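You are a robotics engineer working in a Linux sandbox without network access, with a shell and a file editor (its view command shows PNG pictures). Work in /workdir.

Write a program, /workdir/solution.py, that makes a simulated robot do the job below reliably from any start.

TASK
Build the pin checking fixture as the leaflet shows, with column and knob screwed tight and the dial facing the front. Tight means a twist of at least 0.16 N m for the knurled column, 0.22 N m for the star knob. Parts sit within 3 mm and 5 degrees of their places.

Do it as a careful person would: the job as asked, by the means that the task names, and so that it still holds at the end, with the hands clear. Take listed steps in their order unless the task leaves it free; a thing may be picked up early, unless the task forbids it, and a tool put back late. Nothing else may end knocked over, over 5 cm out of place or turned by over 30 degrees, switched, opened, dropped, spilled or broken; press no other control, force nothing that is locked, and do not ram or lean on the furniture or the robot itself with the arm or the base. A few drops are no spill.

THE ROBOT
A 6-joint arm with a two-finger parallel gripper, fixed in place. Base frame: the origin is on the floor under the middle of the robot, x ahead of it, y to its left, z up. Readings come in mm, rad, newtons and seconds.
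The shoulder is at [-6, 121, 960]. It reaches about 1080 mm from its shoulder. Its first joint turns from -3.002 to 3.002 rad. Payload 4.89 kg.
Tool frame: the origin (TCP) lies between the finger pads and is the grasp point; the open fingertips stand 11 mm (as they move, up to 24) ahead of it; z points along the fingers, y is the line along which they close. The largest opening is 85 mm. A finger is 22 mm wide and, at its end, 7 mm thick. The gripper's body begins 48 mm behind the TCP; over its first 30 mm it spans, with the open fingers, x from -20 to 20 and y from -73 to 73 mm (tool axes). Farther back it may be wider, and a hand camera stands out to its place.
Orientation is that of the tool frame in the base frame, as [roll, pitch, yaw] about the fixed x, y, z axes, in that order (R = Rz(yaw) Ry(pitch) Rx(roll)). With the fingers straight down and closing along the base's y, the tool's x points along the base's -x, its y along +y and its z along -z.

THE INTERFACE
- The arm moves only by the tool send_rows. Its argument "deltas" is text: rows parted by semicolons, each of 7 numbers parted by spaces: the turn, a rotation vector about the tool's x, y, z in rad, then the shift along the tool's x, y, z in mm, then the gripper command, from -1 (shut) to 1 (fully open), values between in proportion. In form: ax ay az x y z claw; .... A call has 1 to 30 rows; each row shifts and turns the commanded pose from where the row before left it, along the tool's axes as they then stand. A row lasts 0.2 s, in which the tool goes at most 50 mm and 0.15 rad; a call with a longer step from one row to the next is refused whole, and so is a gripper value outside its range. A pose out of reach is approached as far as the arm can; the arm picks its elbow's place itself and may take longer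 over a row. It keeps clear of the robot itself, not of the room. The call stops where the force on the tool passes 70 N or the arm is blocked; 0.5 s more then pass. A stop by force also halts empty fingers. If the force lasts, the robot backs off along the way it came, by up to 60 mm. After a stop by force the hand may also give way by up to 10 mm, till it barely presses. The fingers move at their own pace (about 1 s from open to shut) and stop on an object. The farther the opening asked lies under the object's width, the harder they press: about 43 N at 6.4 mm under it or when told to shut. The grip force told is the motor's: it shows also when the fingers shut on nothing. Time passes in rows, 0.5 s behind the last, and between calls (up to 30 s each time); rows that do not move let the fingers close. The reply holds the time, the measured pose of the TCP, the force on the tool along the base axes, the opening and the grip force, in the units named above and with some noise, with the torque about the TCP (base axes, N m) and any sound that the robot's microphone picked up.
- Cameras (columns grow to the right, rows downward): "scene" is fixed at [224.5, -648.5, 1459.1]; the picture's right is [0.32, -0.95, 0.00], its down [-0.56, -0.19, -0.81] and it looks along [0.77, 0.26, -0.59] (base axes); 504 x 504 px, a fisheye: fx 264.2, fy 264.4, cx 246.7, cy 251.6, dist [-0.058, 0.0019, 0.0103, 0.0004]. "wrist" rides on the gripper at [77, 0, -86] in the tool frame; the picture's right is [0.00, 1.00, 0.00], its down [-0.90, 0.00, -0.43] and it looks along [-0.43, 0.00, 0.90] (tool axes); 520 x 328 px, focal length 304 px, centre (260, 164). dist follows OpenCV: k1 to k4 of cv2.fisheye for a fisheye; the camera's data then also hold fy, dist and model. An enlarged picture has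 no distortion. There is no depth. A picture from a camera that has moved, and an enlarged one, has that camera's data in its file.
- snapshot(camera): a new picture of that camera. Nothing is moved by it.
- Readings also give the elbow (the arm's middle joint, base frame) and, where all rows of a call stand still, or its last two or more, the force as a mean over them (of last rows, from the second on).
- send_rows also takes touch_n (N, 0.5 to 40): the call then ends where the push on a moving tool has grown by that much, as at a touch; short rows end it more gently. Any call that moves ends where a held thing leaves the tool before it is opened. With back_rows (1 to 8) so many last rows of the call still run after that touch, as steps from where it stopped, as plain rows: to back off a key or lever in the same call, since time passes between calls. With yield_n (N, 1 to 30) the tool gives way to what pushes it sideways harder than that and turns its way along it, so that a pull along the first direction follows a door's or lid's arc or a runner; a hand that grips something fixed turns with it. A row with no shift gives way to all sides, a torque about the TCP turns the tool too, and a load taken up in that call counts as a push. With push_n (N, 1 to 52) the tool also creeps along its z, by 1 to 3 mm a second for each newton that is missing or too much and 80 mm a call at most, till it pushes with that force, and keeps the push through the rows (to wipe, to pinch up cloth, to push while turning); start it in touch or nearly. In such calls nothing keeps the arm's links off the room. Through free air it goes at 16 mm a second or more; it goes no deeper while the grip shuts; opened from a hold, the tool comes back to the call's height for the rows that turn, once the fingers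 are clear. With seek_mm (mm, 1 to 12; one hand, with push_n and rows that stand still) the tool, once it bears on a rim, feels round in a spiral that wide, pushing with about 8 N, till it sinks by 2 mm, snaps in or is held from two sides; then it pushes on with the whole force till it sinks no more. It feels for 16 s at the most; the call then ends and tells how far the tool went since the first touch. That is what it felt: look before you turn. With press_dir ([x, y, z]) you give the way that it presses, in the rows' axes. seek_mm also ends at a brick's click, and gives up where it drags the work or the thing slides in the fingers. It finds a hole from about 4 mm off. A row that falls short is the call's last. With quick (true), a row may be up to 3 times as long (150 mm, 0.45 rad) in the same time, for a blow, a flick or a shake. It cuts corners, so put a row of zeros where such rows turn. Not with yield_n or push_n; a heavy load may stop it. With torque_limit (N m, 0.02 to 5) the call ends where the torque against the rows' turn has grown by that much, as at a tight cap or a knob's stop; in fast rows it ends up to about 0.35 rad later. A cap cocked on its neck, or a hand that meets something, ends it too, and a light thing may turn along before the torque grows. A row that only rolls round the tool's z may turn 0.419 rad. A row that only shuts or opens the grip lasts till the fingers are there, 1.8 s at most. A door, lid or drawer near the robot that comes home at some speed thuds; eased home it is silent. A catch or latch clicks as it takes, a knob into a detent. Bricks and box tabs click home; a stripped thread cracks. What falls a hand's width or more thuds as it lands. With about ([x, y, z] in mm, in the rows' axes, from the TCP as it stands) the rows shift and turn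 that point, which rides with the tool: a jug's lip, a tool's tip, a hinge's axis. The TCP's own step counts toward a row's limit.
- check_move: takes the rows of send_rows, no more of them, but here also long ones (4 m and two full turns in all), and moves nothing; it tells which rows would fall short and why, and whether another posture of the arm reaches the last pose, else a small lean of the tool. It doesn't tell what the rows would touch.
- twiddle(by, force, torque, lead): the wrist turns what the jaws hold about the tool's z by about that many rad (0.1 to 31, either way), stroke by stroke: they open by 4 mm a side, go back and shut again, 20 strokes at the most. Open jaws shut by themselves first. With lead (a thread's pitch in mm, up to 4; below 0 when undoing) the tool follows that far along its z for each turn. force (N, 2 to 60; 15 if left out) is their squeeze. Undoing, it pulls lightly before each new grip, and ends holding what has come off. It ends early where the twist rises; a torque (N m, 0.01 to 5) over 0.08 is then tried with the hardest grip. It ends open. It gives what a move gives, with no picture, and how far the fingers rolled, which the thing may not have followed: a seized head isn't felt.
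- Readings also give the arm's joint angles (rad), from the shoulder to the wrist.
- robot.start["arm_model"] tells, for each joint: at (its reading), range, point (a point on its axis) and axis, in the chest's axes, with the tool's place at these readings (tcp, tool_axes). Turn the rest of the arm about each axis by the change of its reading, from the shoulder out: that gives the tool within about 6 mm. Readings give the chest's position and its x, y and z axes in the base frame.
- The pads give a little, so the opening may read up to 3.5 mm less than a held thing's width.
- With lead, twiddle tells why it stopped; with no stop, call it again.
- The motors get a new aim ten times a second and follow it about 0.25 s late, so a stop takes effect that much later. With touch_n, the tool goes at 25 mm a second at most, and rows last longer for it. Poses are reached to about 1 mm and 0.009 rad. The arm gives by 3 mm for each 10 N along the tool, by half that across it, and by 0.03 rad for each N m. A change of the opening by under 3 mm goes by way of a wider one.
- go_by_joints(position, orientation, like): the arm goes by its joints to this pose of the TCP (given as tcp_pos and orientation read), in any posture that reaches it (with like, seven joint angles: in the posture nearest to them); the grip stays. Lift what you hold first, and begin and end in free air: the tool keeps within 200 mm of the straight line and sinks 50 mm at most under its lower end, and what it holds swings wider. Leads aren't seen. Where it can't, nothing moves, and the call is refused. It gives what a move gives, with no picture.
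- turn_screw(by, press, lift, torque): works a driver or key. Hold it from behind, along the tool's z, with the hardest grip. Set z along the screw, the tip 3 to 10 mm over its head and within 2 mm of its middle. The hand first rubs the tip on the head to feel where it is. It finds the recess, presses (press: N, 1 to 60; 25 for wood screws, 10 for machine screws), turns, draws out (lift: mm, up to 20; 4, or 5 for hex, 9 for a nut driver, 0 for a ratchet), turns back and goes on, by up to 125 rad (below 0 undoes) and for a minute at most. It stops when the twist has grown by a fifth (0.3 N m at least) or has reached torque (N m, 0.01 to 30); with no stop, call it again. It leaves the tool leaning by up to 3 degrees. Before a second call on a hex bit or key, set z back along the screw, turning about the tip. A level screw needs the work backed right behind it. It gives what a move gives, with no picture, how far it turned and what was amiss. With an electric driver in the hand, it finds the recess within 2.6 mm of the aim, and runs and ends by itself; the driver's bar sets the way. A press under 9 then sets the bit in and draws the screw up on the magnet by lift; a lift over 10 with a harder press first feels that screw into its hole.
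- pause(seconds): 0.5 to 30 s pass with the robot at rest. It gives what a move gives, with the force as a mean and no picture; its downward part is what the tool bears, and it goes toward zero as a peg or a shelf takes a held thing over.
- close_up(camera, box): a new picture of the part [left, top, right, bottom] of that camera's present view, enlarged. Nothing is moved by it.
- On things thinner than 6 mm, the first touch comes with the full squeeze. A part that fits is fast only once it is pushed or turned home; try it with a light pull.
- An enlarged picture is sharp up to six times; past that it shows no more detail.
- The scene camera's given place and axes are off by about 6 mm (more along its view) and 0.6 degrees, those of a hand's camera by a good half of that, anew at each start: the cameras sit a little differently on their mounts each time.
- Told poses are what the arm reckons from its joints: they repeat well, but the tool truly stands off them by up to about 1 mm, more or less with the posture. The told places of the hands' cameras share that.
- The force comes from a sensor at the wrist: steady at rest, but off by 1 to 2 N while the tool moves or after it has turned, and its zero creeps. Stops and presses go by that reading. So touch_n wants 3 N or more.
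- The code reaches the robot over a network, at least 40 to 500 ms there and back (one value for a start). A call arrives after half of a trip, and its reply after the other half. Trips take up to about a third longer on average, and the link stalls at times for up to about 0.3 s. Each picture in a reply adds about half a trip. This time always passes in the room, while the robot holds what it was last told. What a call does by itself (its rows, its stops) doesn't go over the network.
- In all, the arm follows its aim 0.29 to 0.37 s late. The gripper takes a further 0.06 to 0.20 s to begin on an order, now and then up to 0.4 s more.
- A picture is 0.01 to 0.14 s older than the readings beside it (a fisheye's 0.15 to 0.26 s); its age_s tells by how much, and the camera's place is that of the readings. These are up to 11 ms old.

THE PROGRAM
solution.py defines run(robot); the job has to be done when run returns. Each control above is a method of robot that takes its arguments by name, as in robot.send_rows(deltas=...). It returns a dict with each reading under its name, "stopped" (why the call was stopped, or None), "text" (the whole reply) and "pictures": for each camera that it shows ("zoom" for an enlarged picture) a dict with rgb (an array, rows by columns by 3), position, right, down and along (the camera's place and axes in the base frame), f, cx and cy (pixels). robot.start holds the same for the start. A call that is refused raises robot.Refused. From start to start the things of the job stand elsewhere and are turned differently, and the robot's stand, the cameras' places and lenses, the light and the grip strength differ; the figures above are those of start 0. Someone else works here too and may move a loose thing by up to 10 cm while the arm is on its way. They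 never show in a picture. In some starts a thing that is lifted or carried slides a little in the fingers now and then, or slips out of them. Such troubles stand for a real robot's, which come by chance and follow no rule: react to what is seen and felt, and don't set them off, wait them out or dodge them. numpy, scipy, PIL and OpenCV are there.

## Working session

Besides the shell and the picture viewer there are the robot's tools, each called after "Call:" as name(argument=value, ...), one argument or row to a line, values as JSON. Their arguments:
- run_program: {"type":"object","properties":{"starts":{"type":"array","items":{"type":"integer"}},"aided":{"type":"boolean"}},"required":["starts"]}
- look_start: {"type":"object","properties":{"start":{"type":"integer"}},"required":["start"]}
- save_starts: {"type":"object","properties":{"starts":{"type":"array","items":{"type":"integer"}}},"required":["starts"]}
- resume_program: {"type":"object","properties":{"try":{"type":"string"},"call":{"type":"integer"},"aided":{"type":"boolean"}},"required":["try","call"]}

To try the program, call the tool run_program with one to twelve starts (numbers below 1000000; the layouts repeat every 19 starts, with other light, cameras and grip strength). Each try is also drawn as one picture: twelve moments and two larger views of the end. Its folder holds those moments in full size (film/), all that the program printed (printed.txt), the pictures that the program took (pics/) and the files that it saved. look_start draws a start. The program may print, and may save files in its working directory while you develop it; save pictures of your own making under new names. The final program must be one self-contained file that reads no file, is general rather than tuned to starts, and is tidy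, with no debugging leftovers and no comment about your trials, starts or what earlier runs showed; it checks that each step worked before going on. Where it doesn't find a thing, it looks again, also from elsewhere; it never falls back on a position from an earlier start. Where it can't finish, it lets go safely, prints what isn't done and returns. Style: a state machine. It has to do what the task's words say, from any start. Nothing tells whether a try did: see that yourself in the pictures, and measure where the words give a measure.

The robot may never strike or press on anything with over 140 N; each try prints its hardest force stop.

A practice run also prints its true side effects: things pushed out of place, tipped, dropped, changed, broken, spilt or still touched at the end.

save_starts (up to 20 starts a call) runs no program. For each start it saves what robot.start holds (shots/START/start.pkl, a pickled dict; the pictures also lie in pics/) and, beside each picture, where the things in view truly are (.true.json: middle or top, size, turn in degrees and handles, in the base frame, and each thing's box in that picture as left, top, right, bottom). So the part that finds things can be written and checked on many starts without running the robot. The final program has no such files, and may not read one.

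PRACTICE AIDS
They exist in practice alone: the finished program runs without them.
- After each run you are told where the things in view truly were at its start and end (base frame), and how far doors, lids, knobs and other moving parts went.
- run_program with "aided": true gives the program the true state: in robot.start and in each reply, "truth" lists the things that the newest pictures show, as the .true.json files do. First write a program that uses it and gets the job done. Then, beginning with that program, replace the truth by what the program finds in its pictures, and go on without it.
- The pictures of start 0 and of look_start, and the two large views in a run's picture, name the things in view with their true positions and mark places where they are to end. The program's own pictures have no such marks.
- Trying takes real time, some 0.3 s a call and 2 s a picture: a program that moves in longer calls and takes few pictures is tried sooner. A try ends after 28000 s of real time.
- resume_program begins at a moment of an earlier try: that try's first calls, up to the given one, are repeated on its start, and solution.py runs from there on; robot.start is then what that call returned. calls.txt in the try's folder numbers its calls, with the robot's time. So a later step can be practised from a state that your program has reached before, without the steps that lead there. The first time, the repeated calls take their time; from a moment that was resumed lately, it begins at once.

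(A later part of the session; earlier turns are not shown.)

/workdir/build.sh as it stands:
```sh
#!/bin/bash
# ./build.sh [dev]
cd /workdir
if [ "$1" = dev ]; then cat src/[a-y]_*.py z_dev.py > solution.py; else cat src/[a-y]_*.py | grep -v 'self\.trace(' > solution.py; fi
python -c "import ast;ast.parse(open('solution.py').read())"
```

```bash
cd /workdir; sed -n 330,800p src/g_job.py
```

```text
        part, shape = self.part, self.part.kind.shape
        over = backed_off(part.pose @ self.plan.hold, shape, part.pose)
        self.face(part, 190 + shape.radius, heading(over @ DOWN) + math.copysign(QUARTER, Posture(over).roll))
        views = [self.close_up(part)]
        self.travel(over)
        views.append(self.close_up(part))
        found = self.world.fit(part, views, level(4, 10, 1.5))
        self.trace('aim', found)
        clear = all(match(shape, found.pose, [view], self.world.bodies(part), level(1.2, 0, 1.2)).support > 0.45
                    for view in views)
        if not part.examined and not (clear and found.support > 0.7):
            return self.examine
        if not clear:
            part.dismiss()
            raise Trouble('it is not where it was seen')
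        has_fallen_flat = part.kind is KINDS['arm'] and part.last_seen is not None and found.pose[2, 2] > 0.99
        if has_fallen_flat and self.flips < 2 and shows_underside(found.pose, views, self.world.bodies(part)):
            print(f'{part.name}: it lies upside down')
            self.flips += 1
            found.pose = found.pose @ shape.spun(y=math.pi)
        as_planned = norm(turn_vector(inverse(part.pose) @ found.pose)) < 15 * DEGREE
        part.pose = found.pose
        return self.grip if as_planned else self.prepare

    def grip(self):
        arm, part, plan = self.arm, self.part, self.plan
        tool = part.pose @ plan.hold
        arm.set_opening(plan.opening, 2)
        arm.glide(backed_off(tool, part.kind.shape, part.pose) @ shift(z=25))
        stopped = arm.glide(tool, 3, touch_n=7)
        if arm.miss(tool) > 4:
            raise Trouble(f'the hand met something on the way in ({stopped})')
        arm.set_opening(0, 2)
        self.trace('grip', tool)
        if not plan.width - 5 < arm.width < plan.width + 2.5:
            raise Trouble(f'the fingers shut to {arm.width:.0f} mm, not to {plan.width:.0f} mm')
        offset = inverse(arm.pose @ self.pads) @ tool @ self.pads
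        squared = shift(offset[0, 3], 0, offset[2, 3]) @ turn(y=turn_vector(offset)[1])
        part.put(arm.pose @ self.pads @ squared @ inverse(plan.hold @ self.pads), arm)
        found = self.fit_load(self.close_up(part), 0.3, 3, 0.5)
        self.trace('load', found)
        if found.support < 0.45:
            raise Trouble('it is not seen as it should lie in the fingers')
        seen = shift(x=(inverse(arm.pose) @ found.pose - part.place)[0, 3]) @ part.place
        part.place = blend(part.place, seen, 0.5)
        return self.lift

    def lift(self):
        """Lifts the part clear; or, if it is in its place already and only sits amiss, goes on to set it right."""
        arm, part, plan = self.arm, self.part, self.plan
        engaged = self.world.engaged(part)
        if engaged and plan.fitting:
            return self.screw if part.kind.torque else self.seat
        arm.move_by((0, 0, 26 + engaged * part.kind.entry), 4)
        self.check_hold()
        return self.carry if plan.fitting else self.set_down

    def carry(self):
        """Brings the part over its seat, checking on the way where the base is and how the part is held."""
        entry = self.part.kind.entry
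        lowest = apply(self.world.base.pose @ self.plan.goal, self.part.kind.shape.points)[:, 2].min()
        high = shift(z=max(entry + 30, BENCH + 135 - lowest)) @ self.target()
        self.travel(self.planner.within_reach(Posture(high).polar))
        self.sight_base([self.picture()], level(4, 2, 0.3), 0.2)
        self.arm.glide(shift(z=entry + 16) @ self.target(), 10)
        if not self.sight_load():
            raise Trouble('it is not seen as it should lie in the fingers')
        self.sight_base([self.picture()], level(1.2, 0.6, 0.3), 0.5)
        return self.screw if self.part.kind.torque else self.seat

    def seat(self):
        """Sets the part into its seat; once more if it has only given way in the fingers."""
        self.insert(3)
        if self.height_to_go() < 3 and self.sight_load() and self.height_to_go() > 3.5:
            return self.seat
        return self.release

    def screw(self):
        """Sets the part on its thread and runs it down till the twist begins to rise."""
        arm, part = self.arm, self.part
        if self.load and self.height_to_go() > part.kind.entry - 3:
            self.insert(part.kind.entry - 3)
        part.put(self.world.base.pose @ self.plan.goal)
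        for _ in range(4):
            stopped = arm.note(self.robot.twiddle(by=31, lead=PITCH, force=20, torque=0.07))['stopped']
            self.trace('twiddle', self.world.base.pose @ self.plan.goal @ self.plan.hold)
            if stopped:
                break
        arm.opening = arm.width
        return self.tighten

    def tighten(self):
        """Turns the part on in small steps, reading the twist at rest after each. The column gets more than
        the knob, so that it stands when the knob is tightened."""
        arm, (asked, aim) = self.arm, self.part.kind.torque
        arm.glide(arm.pose @ turn(z=-round(Posture(arm.pose).roll / LOBE) * LOBE))
        slack, twists, twist = arm.twist, [0.0, 0.0], 0.0
        arm.set_opening(0, 2)
        while twist < aim and len(twists) < 32:
            arm.follow([arm.pose @ turn(z=3 * LEAST_TURN * row) for row in (1, 2)], 2)
            twists.append(arm.twist - slack)
            twist = max(twist, np.mean(twists[-3:]))
            self.trace('twist', round(twists[-1], 2))
        print(f'{self.part.name}: twisted with {twist:.2f} N m')
        return self.release if twist > asked + 0.04 else self.screw

    def release(self):
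        world, part = self.world, self.part
        self.let_go()
        part.put(shift(*world.play(part) - part.kind.drop * UP) @ world.base.pose @ self.plan.goal, world.base)
        return self.verify

    def set_down(self):
        arm = self.arm
        self.travel(shift(z=60) @ self.target())
        self.sight_load()
        arm.glide(shift(z=8) @ self.target(), 4, touch_n=7)
        arm.move_by((0, 0, -self.height_to_go() - 12), 0.8, touch_n=4)
        self.trace('set down', self.target())
        self.part.put(self.plan.goal if self.holding else self.part.pose)
        self.let_go()
        return self.choose

    def verify(self):
        """Checks that the part sits in its seat; after the knob, also that the arm hasn't turned with it."""
        self.check_fit(*[self.world.named['gauge arm']] * (self.part.kind is KINDS['knob']), self.part)
        return self.choose

    def inspect(self):
        """Checks from three sides that the fitted parts, as far as they show, have stayed where they were."""
        world, views = self.world, []
        for angle in (-1.9, 0, 1.9):
            self.face(None, 260, bearing_of(world.base.middle) + angle, world.base.middle + 45 * UP)
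            views.append(self.close_up(world.base, *world.riders(world.base)))
        self.sight_base(views, level(3, 2, 1))
        for part in world.riders(world.base):
            unmoved = match(*part.body, views, world.bodies(part), (0.7, 0.7, 0.7, 0.01, 0.01, 0.01))
            self.trace('inspect', unmoved, part)
            if unmoved.support < 0.6 and unmoved.seen > 0.35 and part not in self.amiss:
                self.check_fit(part)
        self.shaken = False
        return self.finish if len(world.riders(world.base)) == len(world.parts) else self.choose

    def recover(self):
        """Gets the hand free and empty, so that the step can be begun anew."""
        arm, part = self.arm, self.part
        if self.load and not self.holding:
            part.lose()
            self.shaken = True
        if self.load:
            arm.move_by((0, 0, max(BENCH + 190 - arm.height, 0)), 4, touch_n=20)
            self.plan = self.planner.plan_putting_away(part, self.plan.width) or self.plan
            return self.finish if self.plan.fitting else self.set_down
        arm.set_opening(max(arm.opening, arm.width + 7), 2)
        if arm.height < BENCH + 190:
            arm.glide(arm.pose @ shift(z=-60), 5, touch_n=20)
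        arm.set_opening(OPEN)
        return self.choose if self.calibrated else self.survey

    def finish(self):
        """Leaves the hand empty and clear, and tells what is left undone."""
        arm, world = self.arm, self.world
        left = [part.name for part in world.parts if part.carrier is not world.base or part in self.amiss]
        print('Not done: ' + ', '.join(left) if left else 'The fixture is built.')
        if self.load and self.holding:
            for spot in world.free_spots(self.part)[:1]:
                self.travel(shift(*(spot - arm.pose[:3, 3]) * [1, 1, 0]) @ arm.pose)
            arm.move_by((0, 0, BENCH - arm.height), 2, touch_n=5)
            self.let_go()
        self.travel(self.planner.within_reach(Posture(shift(z=max(BENCH + 300 - arm.height, 0)) @ arm.pose).polar))
        return None


def run(robot):
    Job(robot).run()
```

```bash
cd /workdir; ls runs | tail -5; ls runs/033*; cat z_dev.py | head -120; cat ed.py; cat resume.py
```

```text
033_start93
033_start94
033_start95
033_start98
033_start99
runs/033_start103:
calls.txt
film
film.png
log.pkl
pics
printed.txt
solution.py
states.pkl
trace.txt

runs/033_start104:
calls.txt
film
film.png
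log.pkl
pics
printed.txt
solution.py
states.pkl
trace.txt

runs/033_start109:
calls.txt
film
film.png
log.pkl
pics
printed.txt
solution.py
states.pkl
trace.txt

runs/033_start88:
calls.txt
film
film.png
log.pkl
pics
printed.txt
solution.py
states.pkl
trace.txt

runs/033_start89:
calls.txt
film
film.png
log.pkl
pics
printed.txt
solution.py
states.pkl
trace.txt

runs/033_start91:
calls.txt
film
film.png
log.pkl
pics
printed.txt
solution.py
states.pkl
trace.txt

runs/033_start92:
calls.txt
film
film.png
log.pkl
pics
printed.txt
solution.py
states.pkl
trace.txt

runs/033_start93:
calls.txt
film
film.png
log.pkl
pics
printed.txt
solution.py
states.pkl
trace.txt

runs/033_start94:
calls.txt
film
film.png
log.pkl
pics
printed.txt
solution.py
states.pkl
trace.txt

runs/033_start95:
calls.txt
film
film.png
log.pkl
pics
printed.txt
solution.py
states.pkl
trace.txt

runs/033_start98:
calls.txt
film
film.png
log.pkl
pics
printed.txt
solution.py
states.pkl
trace.txt

runs/033_start99:
calls.txt
film
film.png
log.pkl
pics
printed.txt
solution.py
states.pkl
trace.txt


# ---------------------------------------------------------------- development only
import pickle, time, traceback
np.set_printoptions(precision=2, suppress=True, linewidth=200)


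class Recorder:
    def __init__(self, robot):
        self._robot, self.start, self.Refused = robot, robot.start, robot.Refused
        self.log = [('start', {}, self._lean(robot.start))]

    def _lean(self, reply):
        return {k: ({n: {a: b for a, b in p.items() if a != 'rgb'} for n, p in v.items()} if k == 'pictures' else v)
                for k, v in reply.items()}

    def __getattr__(self, name):
        def call(**kw):
            try:
                reply = getattr(self._robot, name)(**kw)
            except self.Refused as e:
                self.log.append((name, kw, {'refused': str(e)}))
                raise
            self.log.append((name, kw, self._lean(reply)))
            return reply
        return call


NAMES = {'base': 'fixture base', 'block': 'parts block', 'cradle': 'pin cradle', 'left vee block': 'vee block', 'right vee block': 'vee block'}


def brief(pose):
    return np.r_[pose[:3, 3], turn_vector(pose) / DEGREE]


def truth_pose(thing, t):
    rest = thing.kind.rests[0]
    pts = apply(rest, thing.kind.shape.points)
    yaw = t['yaw'] * DEGREE
    return shift(*t['centre']) @ turn(z=yaw) @ shift(*-(pts.min(0) + pts.max(0)) / 2) @ rest


PATIENCE = 20
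STATES = 'survey calibrate choose hunt examine locate prepare aim grip lift carry seat screw tighten release set_down verify inspect recover finish'.split()


def dump_state(job):
    w = job.world
    names = {id(t): t.name for t in w.things}
    return dict(things={t.name: (names.get(id(t.carrier)), t.place, (t.last_seen, getattr(t, 'last_rest', None)), list(t.false_leads)) for t in w.things},
                maps=(np.packbits(w.bare), np.packbits(w.on_bench), np.packbits(w.clutter), w.border), shaken=job.shaken,
                camera=(job.camera.correction, job.camera.bench_tint, job.camera.mount, job.camera.plain.focal, job.camera.plain.centre, job.camera.plain.size))


def load_state(job, state):
    w = job.world
    named = {t.name: t for t in w.things}
    for name, (carrier, place, last_seen, leads) in state['things'].items():
        t = named[name]
        t.carrier, t.place, (t.last_seen, t.last_rest), t.false_leads = named.get(carrier), place, last_seen, leads
    w.bare, w.on_bench, w.clutter = (np.unpackbits(m)[:w.bare.size].reshape(w.bare.shape).astype(bool) for m in state['maps'][:3])
    w.border, job.shaken, job.calibrated = state['maps'][3], state['shaken'], True
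    c = job.camera
    c.correction, c.bench_tint, c.mount, c.plain.focal, c.plain.centre, c.plain.size = state['camera']


RESUME = None
DROPS = 0
EXPERIMENT = None


class DevJob(Job):
    def __init__(self, robot):
        if RESUME:
            robot.start = dict(robot.pause(seconds=0.5), pictures=robot.snapshot(camera='wrist')['pictures'])
        super().__init__(robot)
        self.states = {}
        if RESUME:
            load_state(self, RESUME)
            self.survey = (lambda: EXPERIMENT(self)) if EXPERIMENT else (lambda: self.choose)
        for name in STATES:
            self.wrap(name, getattr(self, name))
        self.dice = np.random.default_rng(int(robot.start['pictures']['wrist']['rgb'].sum()))
        self.to_drop = [self.world.parts[k] for k in self.dice.permutation(12)[:DROPS]] if isinstance(DROPS, int) else [self.world.named[n] for n in DROPS]

    def travel(self, goal):
        if self.load in self.to_drop and self.plan.fitting:
            self.to_drop.remove(self.load)
            route = self.planner.route(self.arm.pose, goal, self.arm.opening, self.load)
            k = self.dice.integers(0, len(route) - 1)
            if k:
                self.arm.follow(route[:k], 0)
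            self.arm.opening = min(OPEN, self.arm.width + 12)
            self.arm.follow(route[k:k + 3], 1)
            self.arm.set_opening(0, 2)
            print('INJECTED DROP', self.load.name, 'row', k, 'of', len(route), self.arm.pose[:3, 3].round(), 'base', self.world.base.middle.round())
            raise Trouble('dropped')
        super().travel(goal)

    def wrap(self, name, state):
        def wrapped():
            return self.enter(state)
        wrapped.__name__ = name
        setattr(self, name, wrapped)

    def enter(self, state):
        print('>>', state.__name__, self.part.name if self.part else '', 'call', len(self.robot.log) - 1, 't=%.0f' % self.arm.reply['time'])
        if state.__name__ == 'choose':
            self.states[len(self.robot.log) - 1] = dump_state(self)
        if state.__name__ == 'release':
            self.at_release = self.arm.pose, self.part.place if self.load else None
        result = state()
        if state.__name__ == 'verify' and self.at_release[1] is not None and self.part.pose is not None:
            tool, place = self.at_release
            true = inverse(tool) @ self.part.pose
            print('   IN-HAND error (tool frame)', true[:3, 3] - place[:3, 3], 'tilt %.1f' % (angle_between(true[:3, 2], place[:3, 2]) / DEGREE))
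        if state.__name__ == 'calibrate':
            self.use_truth()
        if state.__name__ == 'prepare':
            p = self.plan
def sub(f,a,b):
    f='/workdir/'+(f if '.' in f else 'src/'+[x for x in __import__("os").listdir("/workdir/src") if x.startswith(f+"_")][0])
    s=open(f).read(); assert s.count(a)==1,(f,a,s.count(a)); open(f,'w').write(s.replace(a,b))
def between(f,a,b,new):
    """replaces from the start of a up to (not including) b"""
    f='/workdir/'+(f if '.' in f else 'src/'+[x for x in __import__("os").listdir("/workdir/src") if x.startswith(f+"_")][0])
    s=open(f).read(); assert s.count(a)==1,(f,a,s.count(a)); i=s.index(a); j=s.index(b,i+1) if b else len(s); open(f,'w').write(s[:i]+new+s[j:])
"""python resume.py RUN CALL [experiment.py]: builds the dev solution with the state of RUN at its last 'choose' at or before CALL."""
import sys,os,pickle,base64,zlib,subprocess
d='/workdir/runs/'+sys.argv[1]; call=int(sys.argv[2])
states=pickle.load(open(d+'/states.pkl','rb'))
c=max(k for k in states if k<=call); print('resume at call',c)
subprocess.run(['/workdir/build.sh','dev'])
with open('/workdir/solution.py','a') as f:
    f.write('\n\nimport base64, zlib\nRESUME = pickle.loads(zlib.decompress(base64.b64decode(%r)))\n'%base64.b64encode(zlib.compress(pickle.dumps(states[c]))))
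    if len(sys.argv)>3: f.write(open(sys.argv[3]).read()+'\nEXPERIMENT = experiment\n')
```

```bash
cd /workdir; cat src/d_world.py
```

```text
# ---------------------------------------------------------------- what lies where

class World:
    """The things on the bench, and how they are found in pictures."""

    def __init__(self):
        def thing(name, kind, seat=None):
            return Thing(name, KINDS[kind], seat)

        self.base, self.block, self.cradle, self.leaflet = (thing(n, n) for n in ('base', 'block', 'cradle', 'leaflet'))
        self.parts = [
            thing('left vee block', 'vee', shift(-17, -38, 18)),
            thing('right vee block', 'vee', shift(17, -38, 18)),
            thing('end stop', 'stop', shift(-32.5, -38, 11.5)),
            thing('reference pin', 'pin', shift(0, -38, 45.3) @ turn(y=QUARTER)),
            thing('knurled column', 'column', shift(0, 20, 24)),
            thing('guide rod', 'rod', shift(0, 52, 8)),
            thing('height sleeve', 'sleeve', shift(0, 20, 54)),
            thing('gauge arm', 'arm', shift(0, 6.8, 74)),
            thing('thick washer', 'washer', shift(0, 20, 88)),
            thing('star knob', 'knob', shift(0, 20, 97)),
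            thing('brass bush', 'bush', shift(0, -38, 76)),
            thing('dial gauge', 'dial', shift(0, -38, 129.3)),
        ]
        self.named = {part.name: part for part in self.parts}
        for name, host, mouth in (('gauge arm', 'guide rod', (0, 0, 85)), ('brass bush', 'gauge arm', (0, -45, 14)),
                                  ('dial gauge', 'brass bush', (0, 0, 22))):
            self.named[name].host, self.named[name].mouth = self.named[host], mouth
        self.things = [self.base, self.block, self.cradle, self.leaflet] + self.parts
        for name, holder, place in (('guide rod', self.block, shift(-80, 0, 6)),
                                    ('reference pin', self.cradle, shift(z=23.4) @ turn(y=QUARTER))):
            self.named[name].carrier, self.named[name].place = holder, place
        self.grid = np.stack(np.meshgrid(np.arange(200, 1200, 5.0), np.arange(-500, 900, 5.0), [BENCH],
                                         indexing='ij'), -1)[:, :, 0]
        self.bare = np.zeros(self.grid.shape[:2], bool)
        self.on_bench, self.clutter = np.ones_like(self.bare), np.zeros_like(self.bare)
        self.border = None
        self.overview = []      # the views of the survey

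    def bodies(self, *without):
        return [thing.body for thing in self.things if thing.pose is not None and thing not in without]

    def sightings(self, views, paint, height=0.0):
        """For each cell of the grid, raised to a height over the bench: how many of the views show a paint there."""
        return sum((view.shows(pixels) & view.read(view.paints[paint], pixels)).astype(np.float32)
                   for view in views for pixels in [view.project(self.grid + height * UP)])

    def map_bench(self, views):
        """Notes where the views show bare bench; the bench's border is drawn round that."""
        self.bare |= self.sightings(views, 'bare') > 0
        solid = cv2.morphologyEx(self.bare.view(np.uint8), cv2.MORPH_OPEN, np.ones((7, 7)))
        _, labels, stats, _ = cv2.connectedComponentsWithStats(solid)
        top = labels == 1 + stats[1:, cv2.CC_STAT_AREA].argmax()
        self.border = cv2.convexHull(self.grid[top][:, :2].astype(np.float32))

    def inside_border(self, point):
        """How far a point lies inside the bench's border."""
        return cv2.pointPolygonTest(self.border, (float(point[0]), float(point[1])), True)

    def gap(self, points, enough, without):
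        """The least distance of the points from the known things, or `enough` if it is more than that."""
        low, high = points.min(0), points.max(0)
        gap = enough
        for shape, pose in self.bodies(*without):
            middle = apply(pose, shape.middle)
            if norm(middle - np.clip(middle, low, high)) < shape.radius + enough:
                gap = min(gap, shape.gap(apply(inverse(pose), points), enough))
        return gap

    def cells(self, points):
        places = np.round((points[..., :2] - self.grid[0, 0, :2]) / 5).astype(int)
        return tuple(np.moveaxis(np.clip(places, 0, np.array(self.bare.shape) - 1), -1, 0))

    def footprints(self, bodies):
        mask = np.zeros(self.bare.shape, np.uint8)
        for shape, pose in bodies:
            cv2.fillConvexPoly(mask, cv2.convexHull(np.c_[self.cells(apply(pose, shape.points))[::-1]].astype(np.int32)), 1)
        return mask

    def mark_clutter(self):
        """Notes the patches of the bench that are neither bare nor beside a known thing."""
        top = np.zeros(self.bare.shape, np.uint8)
        cv2.fillConvexPoly(top, np.c_[self.cells(self.border[:, 0])[::-1]].astype(np.int32), 1)
        self.on_bench = top.view(bool)
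        explained = cv2.dilate(self.footprints(self.bodies()), np.ones((5, 5))).view(bool)
        rest = self.on_bench & ~self.bare & ~explained
        self.clutter = cv2.morphologyEx(rest.view(np.uint8), cv2.MORPH_OPEN, np.ones((4, 4))).view(bool)

    def risk(self, points):
        """A cost for points that hang low over clutter, whose height isn't known."""
        heights = points[self.clutter[self.cells(points)], 2]
        return 6 * max(0.0, 1 - (heights.min() - BENCH) / 130) if len(heights) else 0.0

    def free_spots(self, part):
        """A few roomy places on the bench, within easy reach and not where the part is."""
        free = self.on_bench & ~self.clutter & ~self.footprints(self.bodies()).view(bool)
        room = 5 * cv2.distanceTransform(free.view(np.uint8), cv2.DIST_L2, 5)
        radius = np.hypot(self.grid[..., 0] - SHOULDER[0], self.grid[..., 1])
        score = np.minimum(room, 130) - np.maximum(abs(radius - 570) - 90, 0) / 2
        score[room < part.kind.shape.radius + 15] = -math.inf
        spots = []
        while len(spots) < 3 and score.max() > -math.inf:
            spots.append(self.grid[np.unravel_index(score.argmax(), score.shape)])
            score[np.linalg.norm(self.grid - spots[-1], axis=2) < 70] = -math.inf
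        return spots

    def share_hidden(self, thing, eye):
        points = apply(thing.pose, thing.kind.shape.cloud[::9])
        hidden = np.zeros(len(points), bool)
        for shape, pose in self.bodies(thing):
            hidden |= shape.covers(apply(inverse(pose), points), apply(inverse(pose), eye), 0)
        return hidden.mean()

    def riders(self, thing):
        return [part for part in self.parts if part.carrier is thing]

    def fit(self, thing, views, spread, pose=None, margin=0.02):
        """Fits a thing, with all that rides on it, to the views: near a pose, or near where it is thought to be.
        A pose in which it looks nearly the same is taken if that fits better by the margin."""
        pose = thing.pose if pose is None else pose
        riders = self.riders(thing)
        finds = [match(thing.kind.shape, start, views, self.bodies(thing, *riders), spread,
                       riders=[(rider.kind.shape, start @ rider.place) for rider in riders])
                 for start in [pose] + [pose @ double for double in thing.kind.doubles]]
        return max(finds, key=lambda found: found.support + margin * (found is finds[0]))

    def heights_along(self, view, pixel, thing):
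        """The heights of the flat tops, near a pixel's ray, on which the thing could rest."""
        heights = {BENCH}
        for shape, pose in self.bodies(thing, self.leaflet) if thing.kind.grips else ():
            for top in {round(apply(pose, piece)[:, 2].max()) for piece in shape.groups[0] if shape.radius > 50}:
                if shape.distance(apply(inverse(pose), [view.at_height(pixel, top + 8)]))[0] < 25:
                    heights.add(top)
        return heights

    def lookalikes(self, thing):
        """The middles of the other things of the same paint."""
        return [other.middle for other in self.things
                if other is not thing and other.pose is not None and other.kind.paint == thing.kind.paint]

    def has_room(self, thing, pose):
        """Whether the thing would lie inside no other at a pose."""
        cloud = apply(pose, thing.kind.shape.cloud)
        return all((shape.distance(apply(inverse(other), cloud)) < -4).mean() < 0.08
                   for shape, other in self.bodies(thing, *self.riders(thing)))

    def is_borne(self, thing, pose):
        """Whether the thing could rest at a pose: with its weight over where it touches the bench or other things."""
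        shape = thing.kind.shape
        cloud, weight = apply(pose, shape.cloud), apply(pose, shape.pivot)
        touching = (cloud[:, 2] < BENCH + 2) & (self.inside_border(weight) > -10)
        for other, place in self.bodies(thing, self.leaflet, *self.riders(thing)):
            if norm(apply(place, other.middle) - weight) < other.radius + 2 * shape.radius:
                touching |= other.distance(apply(inverse(place), cloud)) < 2.5
        if not touching.any() or cloud[:, 2].min() < BENCH - 2:
            return False
        return cv2.pointPolygonTest(cv2.convexHull(cloud[touching, :2].astype(np.float32)), weight[:2].tolist(), True) > -3

    def judge(self, thing, pose, views, spread):
        """Fits the thing near a pose; the match's support is lessened where the paint is wrong."""
        found = self.fit(thing, views, spread, pose)
        if found.support > 0.3:
            found.support *= paint_borne_out(thing.kind, found.pose, views, self.bodies(thing))
        return found

    def traces(self, thing, view, paint, gaps=9):
        """The pixels of a paint that may belong to a thing. On the bench any sharp detail may be steel, with gaps
        of some pixels in it; on the base and the holders, any glint away from the base's edges."""
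        mask = view.paints[paint]
        if paint == 'steel':
            mask = (mask | view.detail) & ~view.covered(self.bodies(thing))
            if thing.last_rest is not None:
                mask |= view.glints & ~view.covered(self.bodies(thing, self.base, self.block, self.cradle))
                mask &= ~view.lines(self.base.body)
        if paint in ('steel', 'dark', 'white'):
            mask = mask & ~view.covered(view.hand)
        mask = cv2.morphologyEx(mask.view(np.uint8), cv2.MORPH_OPEN, np.ones((2, 2)))
        return cv2.morphologyEx(mask, cv2.MORPH_CLOSE, np.ones((gaps, gaps) if paint == 'steel' else (3, 3))).view(bool)

    def candidates(self, thing, views, rests):
        """Poses that the thing's paint suggests in the views, the likeliest first."""
        found, taken = [], self.lookalikes(thing)
        for view in views:
            empty = view.paints['bare'] | view.covered(self.bodies(thing)) & ~view.detail
            for blob in blobs(self.traces(thing, view, thing.kind.paint)):
                pixel = centroid(blob)
                spot = view.at_height(pixel, BENCH + 10)
                if self.inside_border(spot) < -40 or any(
                        norm(view.project(middle) - pixel) < 6 * view.focal / norm(spot - view.eye) for middle in taken):
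                    continue
                for rest, height in itertools.product(rests, self.heights_along(view, pixel, thing)):
                    found += guesses(thing.kind, rest, height, view, blob, empty)
        return [pose for _, pose in sorted(found, key=lambda f: -f[0])]

    def doubt(self, thing, pose):
        """How much a find counts less: for having misled before, and for being there already in the survey if
        the thing was elsewhere then. It doesn't count at all where a thing like it is known to be."""
        shape = thing.kind.shape
        middle = apply(pose, shape.middle)
        if any(norm(middle - taken) < 10 for taken in self.lookalikes(thing)):
            return 1.0
        misled = sum(norm(middle - lead) < shape.radius for lead in thing.false_leads) if thing.pose is None else 0
        doubt = min(0.15 * misled, 0.35)
        if thing.last_rest is not None and norm(middle - apply(thing.last_rest, shape.middle)) > shape.radius:
            doubt += np.clip(support([(shape, pose)], self.overview, [])[0] - 0.35, 0, 0.3)
        return doubt

    def search(self, thing, views, rests, *likely):
        """The best match of a thing anywhere in the views: at a likely pose, or resting in one of the given ways."""
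        shape, best, tried = thing.kind.shape, Match(None), []
        spread = level(4 + shape.radius / 7, 9)
        known = [pose for pose in (thing.pose, thing.last_rest, *likely) if pose is not None]
        for k, pose in enumerate(known + self.candidates(thing, views, rests)):
            marks = apply(pose, [shape.low, shape.high])
            if any(abs(marks - old).max() < 4 for old in tried):
                continue
            tried.append(marks)
            found = self.judge(thing, pose, views, spread)
            found.support -= self.doubt(thing, found.pose)
            if found.support > best.support and found.seen > 0.35 and (
                    k < len(known) or self.is_borne(thing, found.pose) and self.has_room(thing, found.pose)):
                best = found
            if best.support > 0.9 or len(tried) >= 24:
                break
        return best

    def settle(self, part, pose, views):
        """Fits a part that may lie in any way, from a rough pose."""
        found = self.fit(part, views, (3, 3, 3, 0.1, 0.1, 0.1), pose)
        found = self.judge(part, found.pose, views, (1.5, 1.5, 1.5, 0.05, 0.05, 0.05))
        found.support -= self.doubt(part, found.pose) + 0.04
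        if found.support > 0.4 and not (self.has_room(part, found.pose) and self.is_borne(part, found.pose)):
            found.support -= 0.12
        return found if found.seen > 0.35 else Match(None)

    def discover(self, part, views, centre, reach):
        """The best match of a part within reach of a point, however it lies. Its usual ways to rest go first."""
        kind = part.kind
        best = self.search(part, views, kind.rests, self.base.pose @ part.seat)
        if best.support < 0.88:
            paints = {kind.paint, 'steel' if kind.painted else kind.paint}
            traces = [(view, np.any([self.traces(part, view, paint, round(6 * view.focal / norm(centre - view.eye)) | 1)
                                     for paint in paints], 0)) for view in views]
            space = Space(kind.shape, traces, self.bodies(part), centre, reach)
            space.costs[~self.on_bench[self.cells(space.points)]] = space.WORST
            best = best_of(best, *(self.settle(part, pose, views) for point in space.leads() for pose in space.poses(point)))
        if 0.45 < best.support < 0.8:
            rolls = [kind.shape.spun(*axis * angle) for axis in np.eye(3) for angle in (-0.7, -0.35, 0.35, 0.7)]
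            best = best_of(best, *(self.settle(part, best.pose @ roll, views) for roll in rolls))
        return Match(kind.usual(best.pose), best.support, best.seen) if best.support else best

    def find(self, thing, views):
        """Notes the pose of a thing if the views show it standing as usual."""
        found = self.search(thing, views, thing.kind.rests[:1])
        thing.pose = found.pose if found.support > 0.52 else None

    def find_roughly(self, thing):
        """Finds a thing by single views of the survey: for use while these don't agree yet."""
        found = max((self.search(thing, [view], thing.kind.rests[:1]) for view in self.overview),
                    key=lambda f: f.support * f.seen)
        thing.pose = found.pose if found.support * found.seen > 0.3 else None

    def find_leaflet(self):
        """Finds the leaflet by its leaning front, which faces the robot: white, with bare bench before its foot."""
        views, (foot, _, ridge) = self.overview, self.leaflet.kind.shape.points[:3]
        ends = [foot - [0, 12, 0], *(foot + np.outer(np.linspace(0.1, 0.8, 8) ** 2, ridge - foot))]
        layers = [self.sightings(views, 'white', z) - 3 * self.sightings(views, 'bare', z) for _, _, z in ends]
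        layers[0] *= -1
        best, pose = -math.inf, None
        for angle in np.arange(-135, -44, 2) * DEGREE:
            score = 0
            for end, layer in zip(ends, layers):
                line = apply(turn(z=angle), np.linspace(end, end * [-1, 1, 1], 85))
                kernel = np.zeros((101, 101), np.float32)
                kernel[tuple(np.round(line[:, :2] / 5 + 50).astype(int).T)] = 1
                score += cv2.filter2D(layer, -1, kernel / kernel.sum(), borderType=cv2.BORDER_CONSTANT)
            if score.max() > best:
                best, pose = score.max(), shift(*self.grid[np.unravel_index(score.argmax(), score.shape)]) @ turn(z=angle)
        found = self.fit(self.leaflet, views, level(20, 3), pose)
        self.leaflet.pose = found.pose if found.support > 0.3 else None

    def find_all(self):
        self.find_leaflet()
        for thing in sorted(self.things, key=lambda t: (t.kind.paint == 'steel', -t.kind.shape.radius)):
            if thing.place is None and thing is not self.leaflet:
                self.find(thing, self.overview)
        self.mark_clutter()

    def refresh(self, views, wanted):
        """Follows up the things that have been moved, and looks for those that are missing."""
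        for thing in self.things:
            if thing.carrier is not None or thing is self.leaflet:
                continue
            if thing.pose is not None:
                showing = [view for view in views if view.shows(view.project(thing.middle), 20)]
                found = self.judge(thing, thing.pose, showing, level(4, 5))
                if thing is wanted and found.support > 0.55:
                    thing.pose = found.pose
                if found.support > 0.55 or found.seen < 0.5:
                    continue
                if thing is wanted or any(view.paints['bare'][view.silhouette(thing.kind.shape.pieces, thing.pose)].mean() > 0.4
                                          for view in showing):
                    thing.lose()
            if thing.pose is None:
                self.find(thing, views)

    def neighbours(self, part):
        """The (gap, part) pairs of the other loose parts within a hand's room of a part, the nearest first."""
        cloud = apply(part.pose, part.kind.shape.cloud)
        gaps = [(other.kind.shape.gap(apply(inverse(other.pose), cloud), 40), other) for other in self.parts
                if other is not part and other.carrier is None and other.pose is not None]
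        return sorted((pair for pair in gaps if pair[0] < 40), key=lambda pair: pair[0])

    def play(self, part):
        """The level shift by which the part's host stands off its own seat, where the two meet."""
        if not part.host:
            return np.zeros(3)
        return (apply(part.host.pose, part.mouth) - apply(self.base.pose @ part.host.seat, part.mouth)) * [1, 1, 0]

    def engaged(self, part):
        """Whether the part is on or in its place, though not necessarily home."""
        offset = part.pose[:3, 3] - (self.base.pose @ part.seat)[:3, 3]
        return norm(offset[:2]) < 5 and offset[2] < max(part.kind.entry - 4, 2)

    def misfit(self, part, pose):
        """How far a pose is from the part's seat: in mm beside and above it, and in degrees."""
        kind, seat = part.kind, self.base.pose @ part.seat
        offset = inverse(seat) @ pose
        angle = math.acos(min(1.0, abs(offset[2, 2]) if kind is KINDS['pin'] else offset[2, 2]))
        if kind.sides in (1, 2):
            angle = math.hypot(angle, wrap(heading(offset) * kind.sides) / kind.sides)
        way = np.subtract(*(apply(p, kind.mark or kind.shape.middle) for p in (pose, seat)))
        return norm(way[:2]), abs(way[2]), angle / DEGREE

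    def sits_well(self, part, pose):
        beside, above, degrees = self.misfit(part, pose)
        return beside < part.kind.tolerance and above < 2.8 and degrees < 4.5

    def measure(self, part, wide, close):
        """Fits a part that was left in the fixture: where it was left, cocked, stuck higher up, or anywhere near."""
        shape, spread = part.kind.shape, (2.5, 2.5, 3.5, 0.04, 0.04, 0.15)
        best = self.fit(part, wide + close, spread, margin=0.06)
        cocked = [shift(z=3) @ part.pose @ shape.spun(*axis * angle) for axis in np.eye(3)[:2] for angle in (-0.16, 0.16)]
        stuck = [shift(z=height) @ part.pose for height in range(6, int(part.kind.entry) + 4, 6)]
        for starts, enough in ((cocked, 0.92), (stuck, 0.7)):
            for start in starts if best.support < enough else ():
                found = self.fit(part, wide + close, spread, start, margin=0.06)
                if found.support > best.support + 0.08 and found.seen > 0.35:
                    best = found
        if best.support > 0.7:
            return best
        lead = self.discover(part, wide, part.middle, shape.radius + 22)
        found = self.fit(part, wide + close, (1, 1, 1, 0.02, 0.02, 0.02), lead.pose)
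        return found if found.support > max(best.support + 0.15, 0.65) else best
```

```bash
cd /workdir; grep -n -i "knob" runs/033_start109/trace.txt | head -60; echo; awk '/>> choose thick washer/,0' runs/033_start109/trace.txt | sed -n 1,130p | cut -c1-200
```

```text
267:>> locate star knob call 357 t=726
268:>> prepare star knob call 359 t=730
269:   plan star knob FIT w 35.5 open 51.5 lean pick 0 tips [-0. -0. 10.] goal [ -0.  20.  97.   0.   0. 120.]
270:>> aim star knob call 359 t=730
272:>> grip star knob call 363 t=736
274:star knob, grip: the fingers shut to 0 mm, not to 36 mm
275:>> recover star knob call 367 t=746
276:>> choose star knob call 370 t=754
277:>> locate star knob call 370 t=754
278:>> prepare star knob call 372 t=757
279:   plan star knob FIT w 35.5 open 51.5 lean pick 0 tips [ 0.  0. 10.] goal [ -0.  20.  97.  -0.   0. -60.]
280:>> aim star knob call 372 t=757
282:>> grip star knob call 376 t=764
285:>> lift star knob call 381 t=774
286:>> carry star knob call 382 t=776
291:>> screw star knob call 387 t=782
296:>> tighten star knob call 392 t=890
327:star knob: twisted with 0.00 N m
328:>> screw star knob call 424 t=940
330:>> tighten star knob call 425 t=942
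361:star knob: twisted with 0.03 N m
362:>> screw star knob call 457 t=994
364:>> tighten star knob call 458 t=997
395:star knob: twisted with 0.01 N m
396:>> screw star knob call 490 t=1050
398:>> tighten star knob call 491 t=1053
429:star knob: twisted with 0.02 N m
430:>> screw star knob call 523 t=1105
432:>> tighten star knob call 524 t=1107
463:star knob: twisted with 0.01 N m
464:>> screw star knob call 556 t=1161
466:>> tighten star knob call 557 t=1164
497:star knob: twisted with 0.01 N m
498:>> screw star knob call 589 t=1216
500:>> tighten star knob call 590 t=1218
531:star knob: twisted with 0.02 N m
532:>> screw star knob call 622 t=1271
534:>> tighten star knob call 623 t=1274
565:star knob: twisted with 0.00 N m
566:>> screw star knob call 655 t=1326
568:>> tighten star knob call 656 t=1328
599:star knob: twisted with 0.01 N m
600:>> screw star knob call 688 t=1382
602:>> tighten star knob call 689 t=1384
633:star knob: twisted with 0.00 N m
634:>> screw star knob call 721 t=1438
636:>> tighten star knob call 722 t=1440
667:star knob: twisted with 0.01 N m
668:>> screw star knob call 754 t=1492
670:>> tighten star knob call 755 t=1494
701:star knob: twisted with 0.01 N m
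702:>> screw star knob call 787 t=1548
704:>> tighten star knob call 788 t=1550
735:star knob: twisted with 0.02 N m
736:>> screw star knob call 820 t=1602
738:>> tighten star knob call 821 t=1605
769:star knob: twisted with 0.02 N m
770:>> screw star knob call 853 t=1659
772:>> tighten star knob call 854 t=1661
803:star knob: twisted with 0.00 N m

>> choose thick washer call 357 t=726
>> locate star knob call 357 t=726
>> prepare star knob call 359 t=730
   plan star knob FIT w 35.5 open 51.5 lean pick 0 tips [-0. -0. 10.] goal [ -0.  20.  97.   0.   0. 120.]
>> aim star knob call 359 t=730
   aim s=0.86 seen=1.00 [ 0.36 -0.35  0.55 -0.    0.   -0.05]
>> grip star knob call 363 t=736
   grip off [-0.65 -0.09 -0.23 -0.05  0.07 -0.05] F [-0.82  0.26  0.23] w 0.0  
star knob, grip: the fingers shut to 0 mm, not to 36 mm
>> recover star knob call 367 t=746
>> choose star knob call 370 t=754
>> locate star knob call 370 t=754
>> prepare star knob call 372 t=757
   plan star knob FIT w 35.5 open 51.5 lean pick 0 tips [ 0.  0. 10.] goal [ -0.  20.  97.  -0.   0. -60.]
>> aim star knob call 372 t=757
   aim s=0.89 seen=1.00 [-0.28 -0.22  0.82  0.   -0.    0.33]
>> grip star knob call 376 t=764
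   grip off [ 0.52 -0.79  0.6   0.41 -0.04  0.13] F [ 0.26 -0.62  0.99] w 33.5  
   load s=0.81 seen=0.63 [ 0.39  0.24  0.03  0.02  0.07 -0.08]
>> lift star knob call 381 t=774
>> carry star knob call 382 t=776
   base s=0.86 seen=0.92 [596.51 210.7  740.19 112.22]
   load s=0.37 seen=0.64 [-0.07  0.06 -0.01 -0.01 -0.    0.07]
   load s=0.80 seen=0.68 [-0.81  0.51  9.3  -0.12 -2.84  0.18] diff 6.6
   base s=0.87 seen=0.91 [596.57 210.54 740.18 112.22]
>> screw star knob call 387 t=782
   hover off [-0.24  0.05 15.54  0.06 -0.19  0.09] F [-1.1 -0.3 -1. ] w 34.0  
   touch off [-0.24  0.05  7.94  0.13 -0.35  0.1 ] F [-0.3  0.1  0.3] w 34.0 stopped in row 11: touch 
   twiddle off [  0.82   0.3   15.74  -2.     1.19 100.63] F [10.55 -7.9   6.25] w 50.8  
   twiddle off [ -3.88   6.3   19.64  -1.12  -3.53 -79.59] F [-2.19  5.46  7.04] w 0.0 the grip shut on nothing 
>> tighten star knob call 392 t=890
   twist -0.02
   twist -0.0
   twist -0.03
   twist -0.03
   twist -0.02
   twist -0.01
   twist -0.0
   twist -0.01
   twist -0.02
   twist -0.03
   twist -0.01
   twist -0.03
   twist -0.01
   twist -0.02
   twist -0.01
   twist -0.02
   twist -0.0
   twist -0.02
   twist -0.02
   twist -0.02
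   twist -0.02
   twist 0.01
   twist -0.02
   twist 0.01
   twist -0.01
   twist -0.02
   twist -0.01
   twist -0.02
   twist -0.01
   twist -0.02
star knob: twisted with 0.00 N m
>> screw star knob call 424 t=940
   twiddle off [  -4.18    6.6    20.04    2.5    -4.47 -172.65] F [ 7.19 -6.22  4.76] w 0.0 the jaws are shut, and hold nothing 
>> tighten star knob call 425 t=942
   twist 0.03
   twist 0.02
   twist 0.0
   twist 0.02
   twist 0.02
   twist 0.03
   twist 0.01
   twist 0.03
   twist 0.0
   twist 0.01
   twist 0.04
   twist 0.02
   twist 0.03
   twist 0.03
   twist 0.0
   twist 0.01
   twist 0.02
   twist 0.02
   twist 0.03
   twist 0.0
   twist -0.0
   twist 0.03
   twist 0.0
   twist 0.01
   twist 0.02
   twist -0.0
   twist 0.0
   twist -0.01
   twist 0.0
   twist 0.01
star knob: twisted with 0.03 N m
>> screw star knob call 457 t=994
   twiddle off [ -3.88   6.2   20.04  -3.31   3.24 154.43] F [ 9.75 -7.55  5.96] w 0.0 the jaws are shut, and hold nothing 
>> tighten star knob call 458 t=997
   twist 0.01
   twist -0.0
   twist 0.01
   twist -0.01
   twist -0.01
   twist 0.0
   twist -0.01
   twist 0.0
   twist 0.0
   twist -0.01
   twist -0.01
   twist -0.01
   twist -0.0
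   twist 0.01
   twist -0.0
   twist -0.01
   twist 0.0
   twist -0.01
   twist 0.0
   twist 0.0
   twist -0.02
   twist -0.02
   twist -0.0
   twist -0.02
   twist -0.03
   twist 0.0
   twist -0.0
   twist -0.0
   twist -0.0
   twist -0.01
star knob: twisted with 0.01 N m
```

```bash
cd /workdir; grep -n "dial" runs/033_start98/trace.txt | head -30 | cut -c1-250; grep -n "'knob'" -A8 src/b_kinds.py | head -60; grep -n "'column'" -A6 src/b_kinds.py | head -30
```

```text
318:>> locate dial gauge call 424 t=1125
319:>> prepare dial gauge call 426 t=1130
320:   plan dial gauge FIT w 56 open 72 lean pick 60 tips [ -0.   -1.5 -10.4] goal [  0. -38. 129.   0.   0.   0.]
321:>> aim dial gauge call 426 t=1130
323:>> examine dial gauge call 430 t=1139
325:>> choose dial gauge call 437 t=1159
326:>> prepare dial gauge call 437 t=1159
327:   plan dial gauge FIT w 56 open 72 lean pick 60 tips [ -0.   -1.5 -10.4] goal [  0. -38. 129.   0.   0.   0.]
328:>> aim dial gauge call 437 t=1159
329:dial gauge, aim: the arm did not get there (it fell short)
330:>> recover dial gauge call 440 t=1171
331:>> choose dial gauge call 443 t=1177
332:>> prepare dial gauge call 443 t=1177
333:   plan dial gauge FIT w 56 open 72 lean pick 60 tips [ -0.   -1.5 -10.4] goal [  0. -38. 129.   0.   0.   0.]
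334:>> aim dial gauge call 443 t=1177
335:dial gauge, aim: the arm did not get there (it fell short)
336:>> recover dial gauge call 446 t=1188
337:>> choose dial gauge call 449 t=1194
338:>> prepare dial gauge call 449 t=1194
339:   plan dial gauge FIT w 56 open 72 lean pick 60 tips [ -0.   -1.5 -10.4] goal [  0. -38. 129.   0.   0.   0.]
340:>> aim dial gauge call 449 t=1194
341:dial gauge, aim: the arm did not get there (it fell short)
342:>> recover dial gauge call 452 t=1205
343:>> choose dial gauge call 454 t=1207
344:>> prepare dial gauge call 454 t=1207
345:   plan dial gauge FIT w 56 open 72 lean pick 60 tips [ -0.   -1.5 -10.4] goal [  0. -38. 129.   0.   0.   0.]
346:>> aim dial gauge call 454 t=1207
347:dial gauge, aim: the arm did not get there (it fell short)
348:>> recover dial gauge call 457 t=1218
349:>> choose dial gauge call 460 t=1224
139:        'knob': loose_part(knob, 'dark', [side_grip(11, 22.5, 10, 35.5, all_round(6), 14),
140-                                          side_grip(-11, 0, -9, 22).turned(flipped)],
141-                           [upright, LAID, flipped], entry=13, torque=(0.22, 0.27), lean=1, sides=6,
142-                           doubles=[turn(z=20 * DEGREE), turn(z=-20 * DEGREE)]),
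143-        'bush': loose_part(bush, 'yellow', [side_grip(12.5, 21.5, 13.5, 20), side_grip(-12, -1, -10, 12).turned(flipped)],
144-                           [upright, LAID, flipped], entry=12, sides=0, tolerance=2.9),
145-        'dial': loose_part(dial, 'white', [by_bezel, by_body], [LAID, facing], entry=45.5, lean=50, painted=[face],
146-                           doubles=[turn(y=5 * DEGREE), turn(y=-5 * DEGREE)], tolerance=2.9, mark=(0, 0, -35)),
147-    }
128:        'column': loose_part(column, 'steel', [side_grip(0, 30, 17, 26), side_grip(31, 66, 36, 14)],
129-                             [upright, LAID], entry=14, torque=(0.16, 0.34), lean=1, sides=0),
130-        'rod': loose_part(rod, 'steel', [side_grip(1, 84, 56, 12)], [upright, LAID], entry=16, sides=0, reversible=True),
131-        'sleeve': loose_part(sleeve, 'red', [side_grip(0.5, 19.5, 4, 24), end_grip(0, 20, 9)], [upright, LAID],
132-                             entry=56, sides=0, reversible=True),
133-        'arm': loose_part(arm, 'blue', [by_sides[0], *by_flats, *by_sides[1:]],
134-                          [upright, turn(y=QUARTER), LAID, facing], entry=36, reversible=True,
```

```bash
cd /workdir; for s in 88 89 91 92; do awk '/>> screw/,/>> tighten/' runs/033_start$s/trace.txt | cut -c1-170; done; grep -h "twisted with" runs/03[23]*/printed.txt | grep -v "0.0[0-9] N" | sort | uniq -c; grep -l "twisted with 0.[01]" runs/0[23]*/printed.txt
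```

```text
>> screw knurled column call 173 t=303
   hover off [ 0.09 -0.12 17.17  0.05  0.16 -0.18] F [-1.35 -0.48 -1.95] w 25.8  
   touch off [ 0.39 -0.22  5.17  0.16  0.09 -0.18] F [ 1.2  0.4 -2.3] w 25.8 stopped in row 18: touch 
   twiddle off [  -0.1    -0.03    4.46   -0.71   -0.88 -109.78] F [-4.22 -0.74 -0.91] w 39.1  
   twiddle off [-0.1   0.17  4.66 -1.26  0.43 74.84] F [5.   1.45 0.65] w 40.1 the twist at the wrist rose to the torque asked for 
>> tighten knurled column call 178 t=421
>> screw star knob call 407 t=866
   hover off [-0.35 -0.18 15.95 -0.21  0.05 -0.11] F [4.57 1.37 0.47] w 33.7  
   touch off [ 0.15  0.02  7.95 -0.21  0.05 -0.11] F [-0.6  1.2  0. ] w 33.7 stopped in row 13: touch 
   twiddle off [   0.41   -0.04    5.34   -0.04    0.11 -120.26] F [-5.1  -2.02 -1.1 ] w 51.3  
   twiddle off [   0.01   -0.24    2.94   -0.04    0.11 -119.81] F [-5.51 -0.9  -1.46] w 51.3  
   twiddle off [ 0.31 -0.04  2.14  0.13  0.67  7.33] F [-0.09 -0.6   0.07] w 51.3 the twist at the wrist rose to the torque asked for 
>> tighten star knob call 413 t=1051
>> screw knurled column call 279 t=643
   hover off [-0.21 -0.   17.35  0.08 -0.07 -0.1 ] F [-0.78 -1.05 -1.72] w 25.2  
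   touch off [ 0.09 -0.    5.95  0.08 -0.07 -0.1 ] F [ 0.3  0.2 -2.8] w 25.2 stopped in row 16: touch 
   twiddle off [ -0.09   0.36   2.35  -1.17  -0.08 159.92] F [ 1.77  1.9  -0.91] w 38.9  
   twiddle off [  -0.19   -0.14    1.65    0.63   -1.   -103.36] F [ 1.03  1.47 -0.39] w 38.9 the twist at the wrist rose to the torque asked for 
>> tighten knurled column call 284 t=752
>> screw star knob call 484 t=1104
   hover off [ 0.82 -0.21 15.98  0.04 -0.04 -0.24] F [-0.1 -0.2 -0.4] w 33.6  
   touch off [-0.08 -0.01  7.68  0.04  0.09 -0.24] F [-0.5  0.1 -0.4] w 33.6 stopped in row 13: touch 
   twiddle off [ -0.12   0.32   9.33  -0.33   1.2  149.83] F [ 1.94  1.93 -0.96] w 50.9  
   twiddle off [ -0.22   0.12   8.03  -0.37   0.8  150.  ] F [ 1.38  2.   -1.09] w 50.9  
   twiddle off [  -0.22    1.02    7.63   -1.51   -1.36 -118.27] F [ 1.12  1.06 -0.85] w 50.9 the twist at the wrist rose to the torque asked for 
>> tighten star knob call 490 t=1286
>> screw knurled column call 175 t=305
   hover off [ 0.26  0.47 15.93  0.09  0.2  -0.09] F [ 1.4 -0.5 -0.8] w 25.6  
   touch off [-0.14  0.17  6.23  0.09  0.2  -0.09] F [-2.1 -0.5 -1.4] w 25.3 stopped in row 15: touch 
   twiddle off [  0.05   0.02   3.41  -0.26  -0.31 160.23] F [-1.97  0.36 -2.58] w 38.7  
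   twiddle off [  -0.25    0.12    2.61    0.41   -0.02 -100.71] F [-1.16  0.24 -1.65] w 38.7 the twist at the wrist rose to the torque asked for 
>> tighten knurled column call 180 t=415
>> screw star knob call 364 t=736
   hover off [-0.16  0.33 16.09  0.04  0.22 -0.02] F [-0.13 -1.23 -0.22] w 33.6  
   touch off [-0.36 -0.37  8.29  0.04  0.22 -0.02] F [ 0.  -0.3  0.2] w 33.6 stopped in row 12: touch 
   twiddle off [  0.32   0.76   7.17  -0.98   0.19 140.18] F [-1.61  0.62 -2.55] w 51.2  
   twiddle off [ -0.38   0.06   4.57   0.02   0.34 140.64] F [-1.96  0.53 -2.61] w 51.2  
   twiddle off [  -0.18    0.16    4.17   -0.64   -0.93 -122.47] F [-1.1   0.3  -2.04] w 51.2 the twist at the wrist rose to the torque asked for 
>> tighten star knob call 370 t=913
>> screw knurled column call 173 t=333
   hover off [-0.35 -0.91 16.78 -0.15 -0.2  -0.07] F [ 0.7 -0.4 -2.4] w 25.6  
   touch off [-0.05 -0.01  6.28 -0.09 -0.21 -0.07] F [-0.4  0.2 -2.6] w 25.6 stopped in row 15: touch 
   twiddle off [   0.15   -0.21    3.63    0.61    0.41 -120.05] F [2.87 6.26 0.53] w 38.8  
   twiddle off [-0.45 -0.21  2.63  0.27 -0.55 20.16] F [-1.74 -1.21 -0.02] w 39.6 the twist at the wrist rose to the torque asked for 
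>> tighten knurled column call 178 t=455
>> screw star knob call 384 t=856
   hover off [ 0.08  0.53 16.91 -0.03  0.06  0.17] F [-4.2 -6.8 -0.5] w 33.6  
   touch off [ 0.08  0.23  8.21 -0.09  0.06  0.17] F [-0.4 -1.   1.2] w 33.6 stopped in row 13: touch 
   twiddle off [   0.46    0.63    6.42   -0.59   -0.34 -138.77] F [ 4.22  7.66 -0.11] w 51.2  
   twiddle off [   0.36    0.33    3.72    0.11    0.56 -138.14] F [ 4.17  7.19 -0.2 ] w 51.2  
   twiddle off [-0.54  0.03  2.92  0.44 -0.22  3.85] F [-0.67 -0.41  0.39] w 51.2 the twist at the wrist rose to the torque asked for 
>> tighten star knob call 390 t=1046
```

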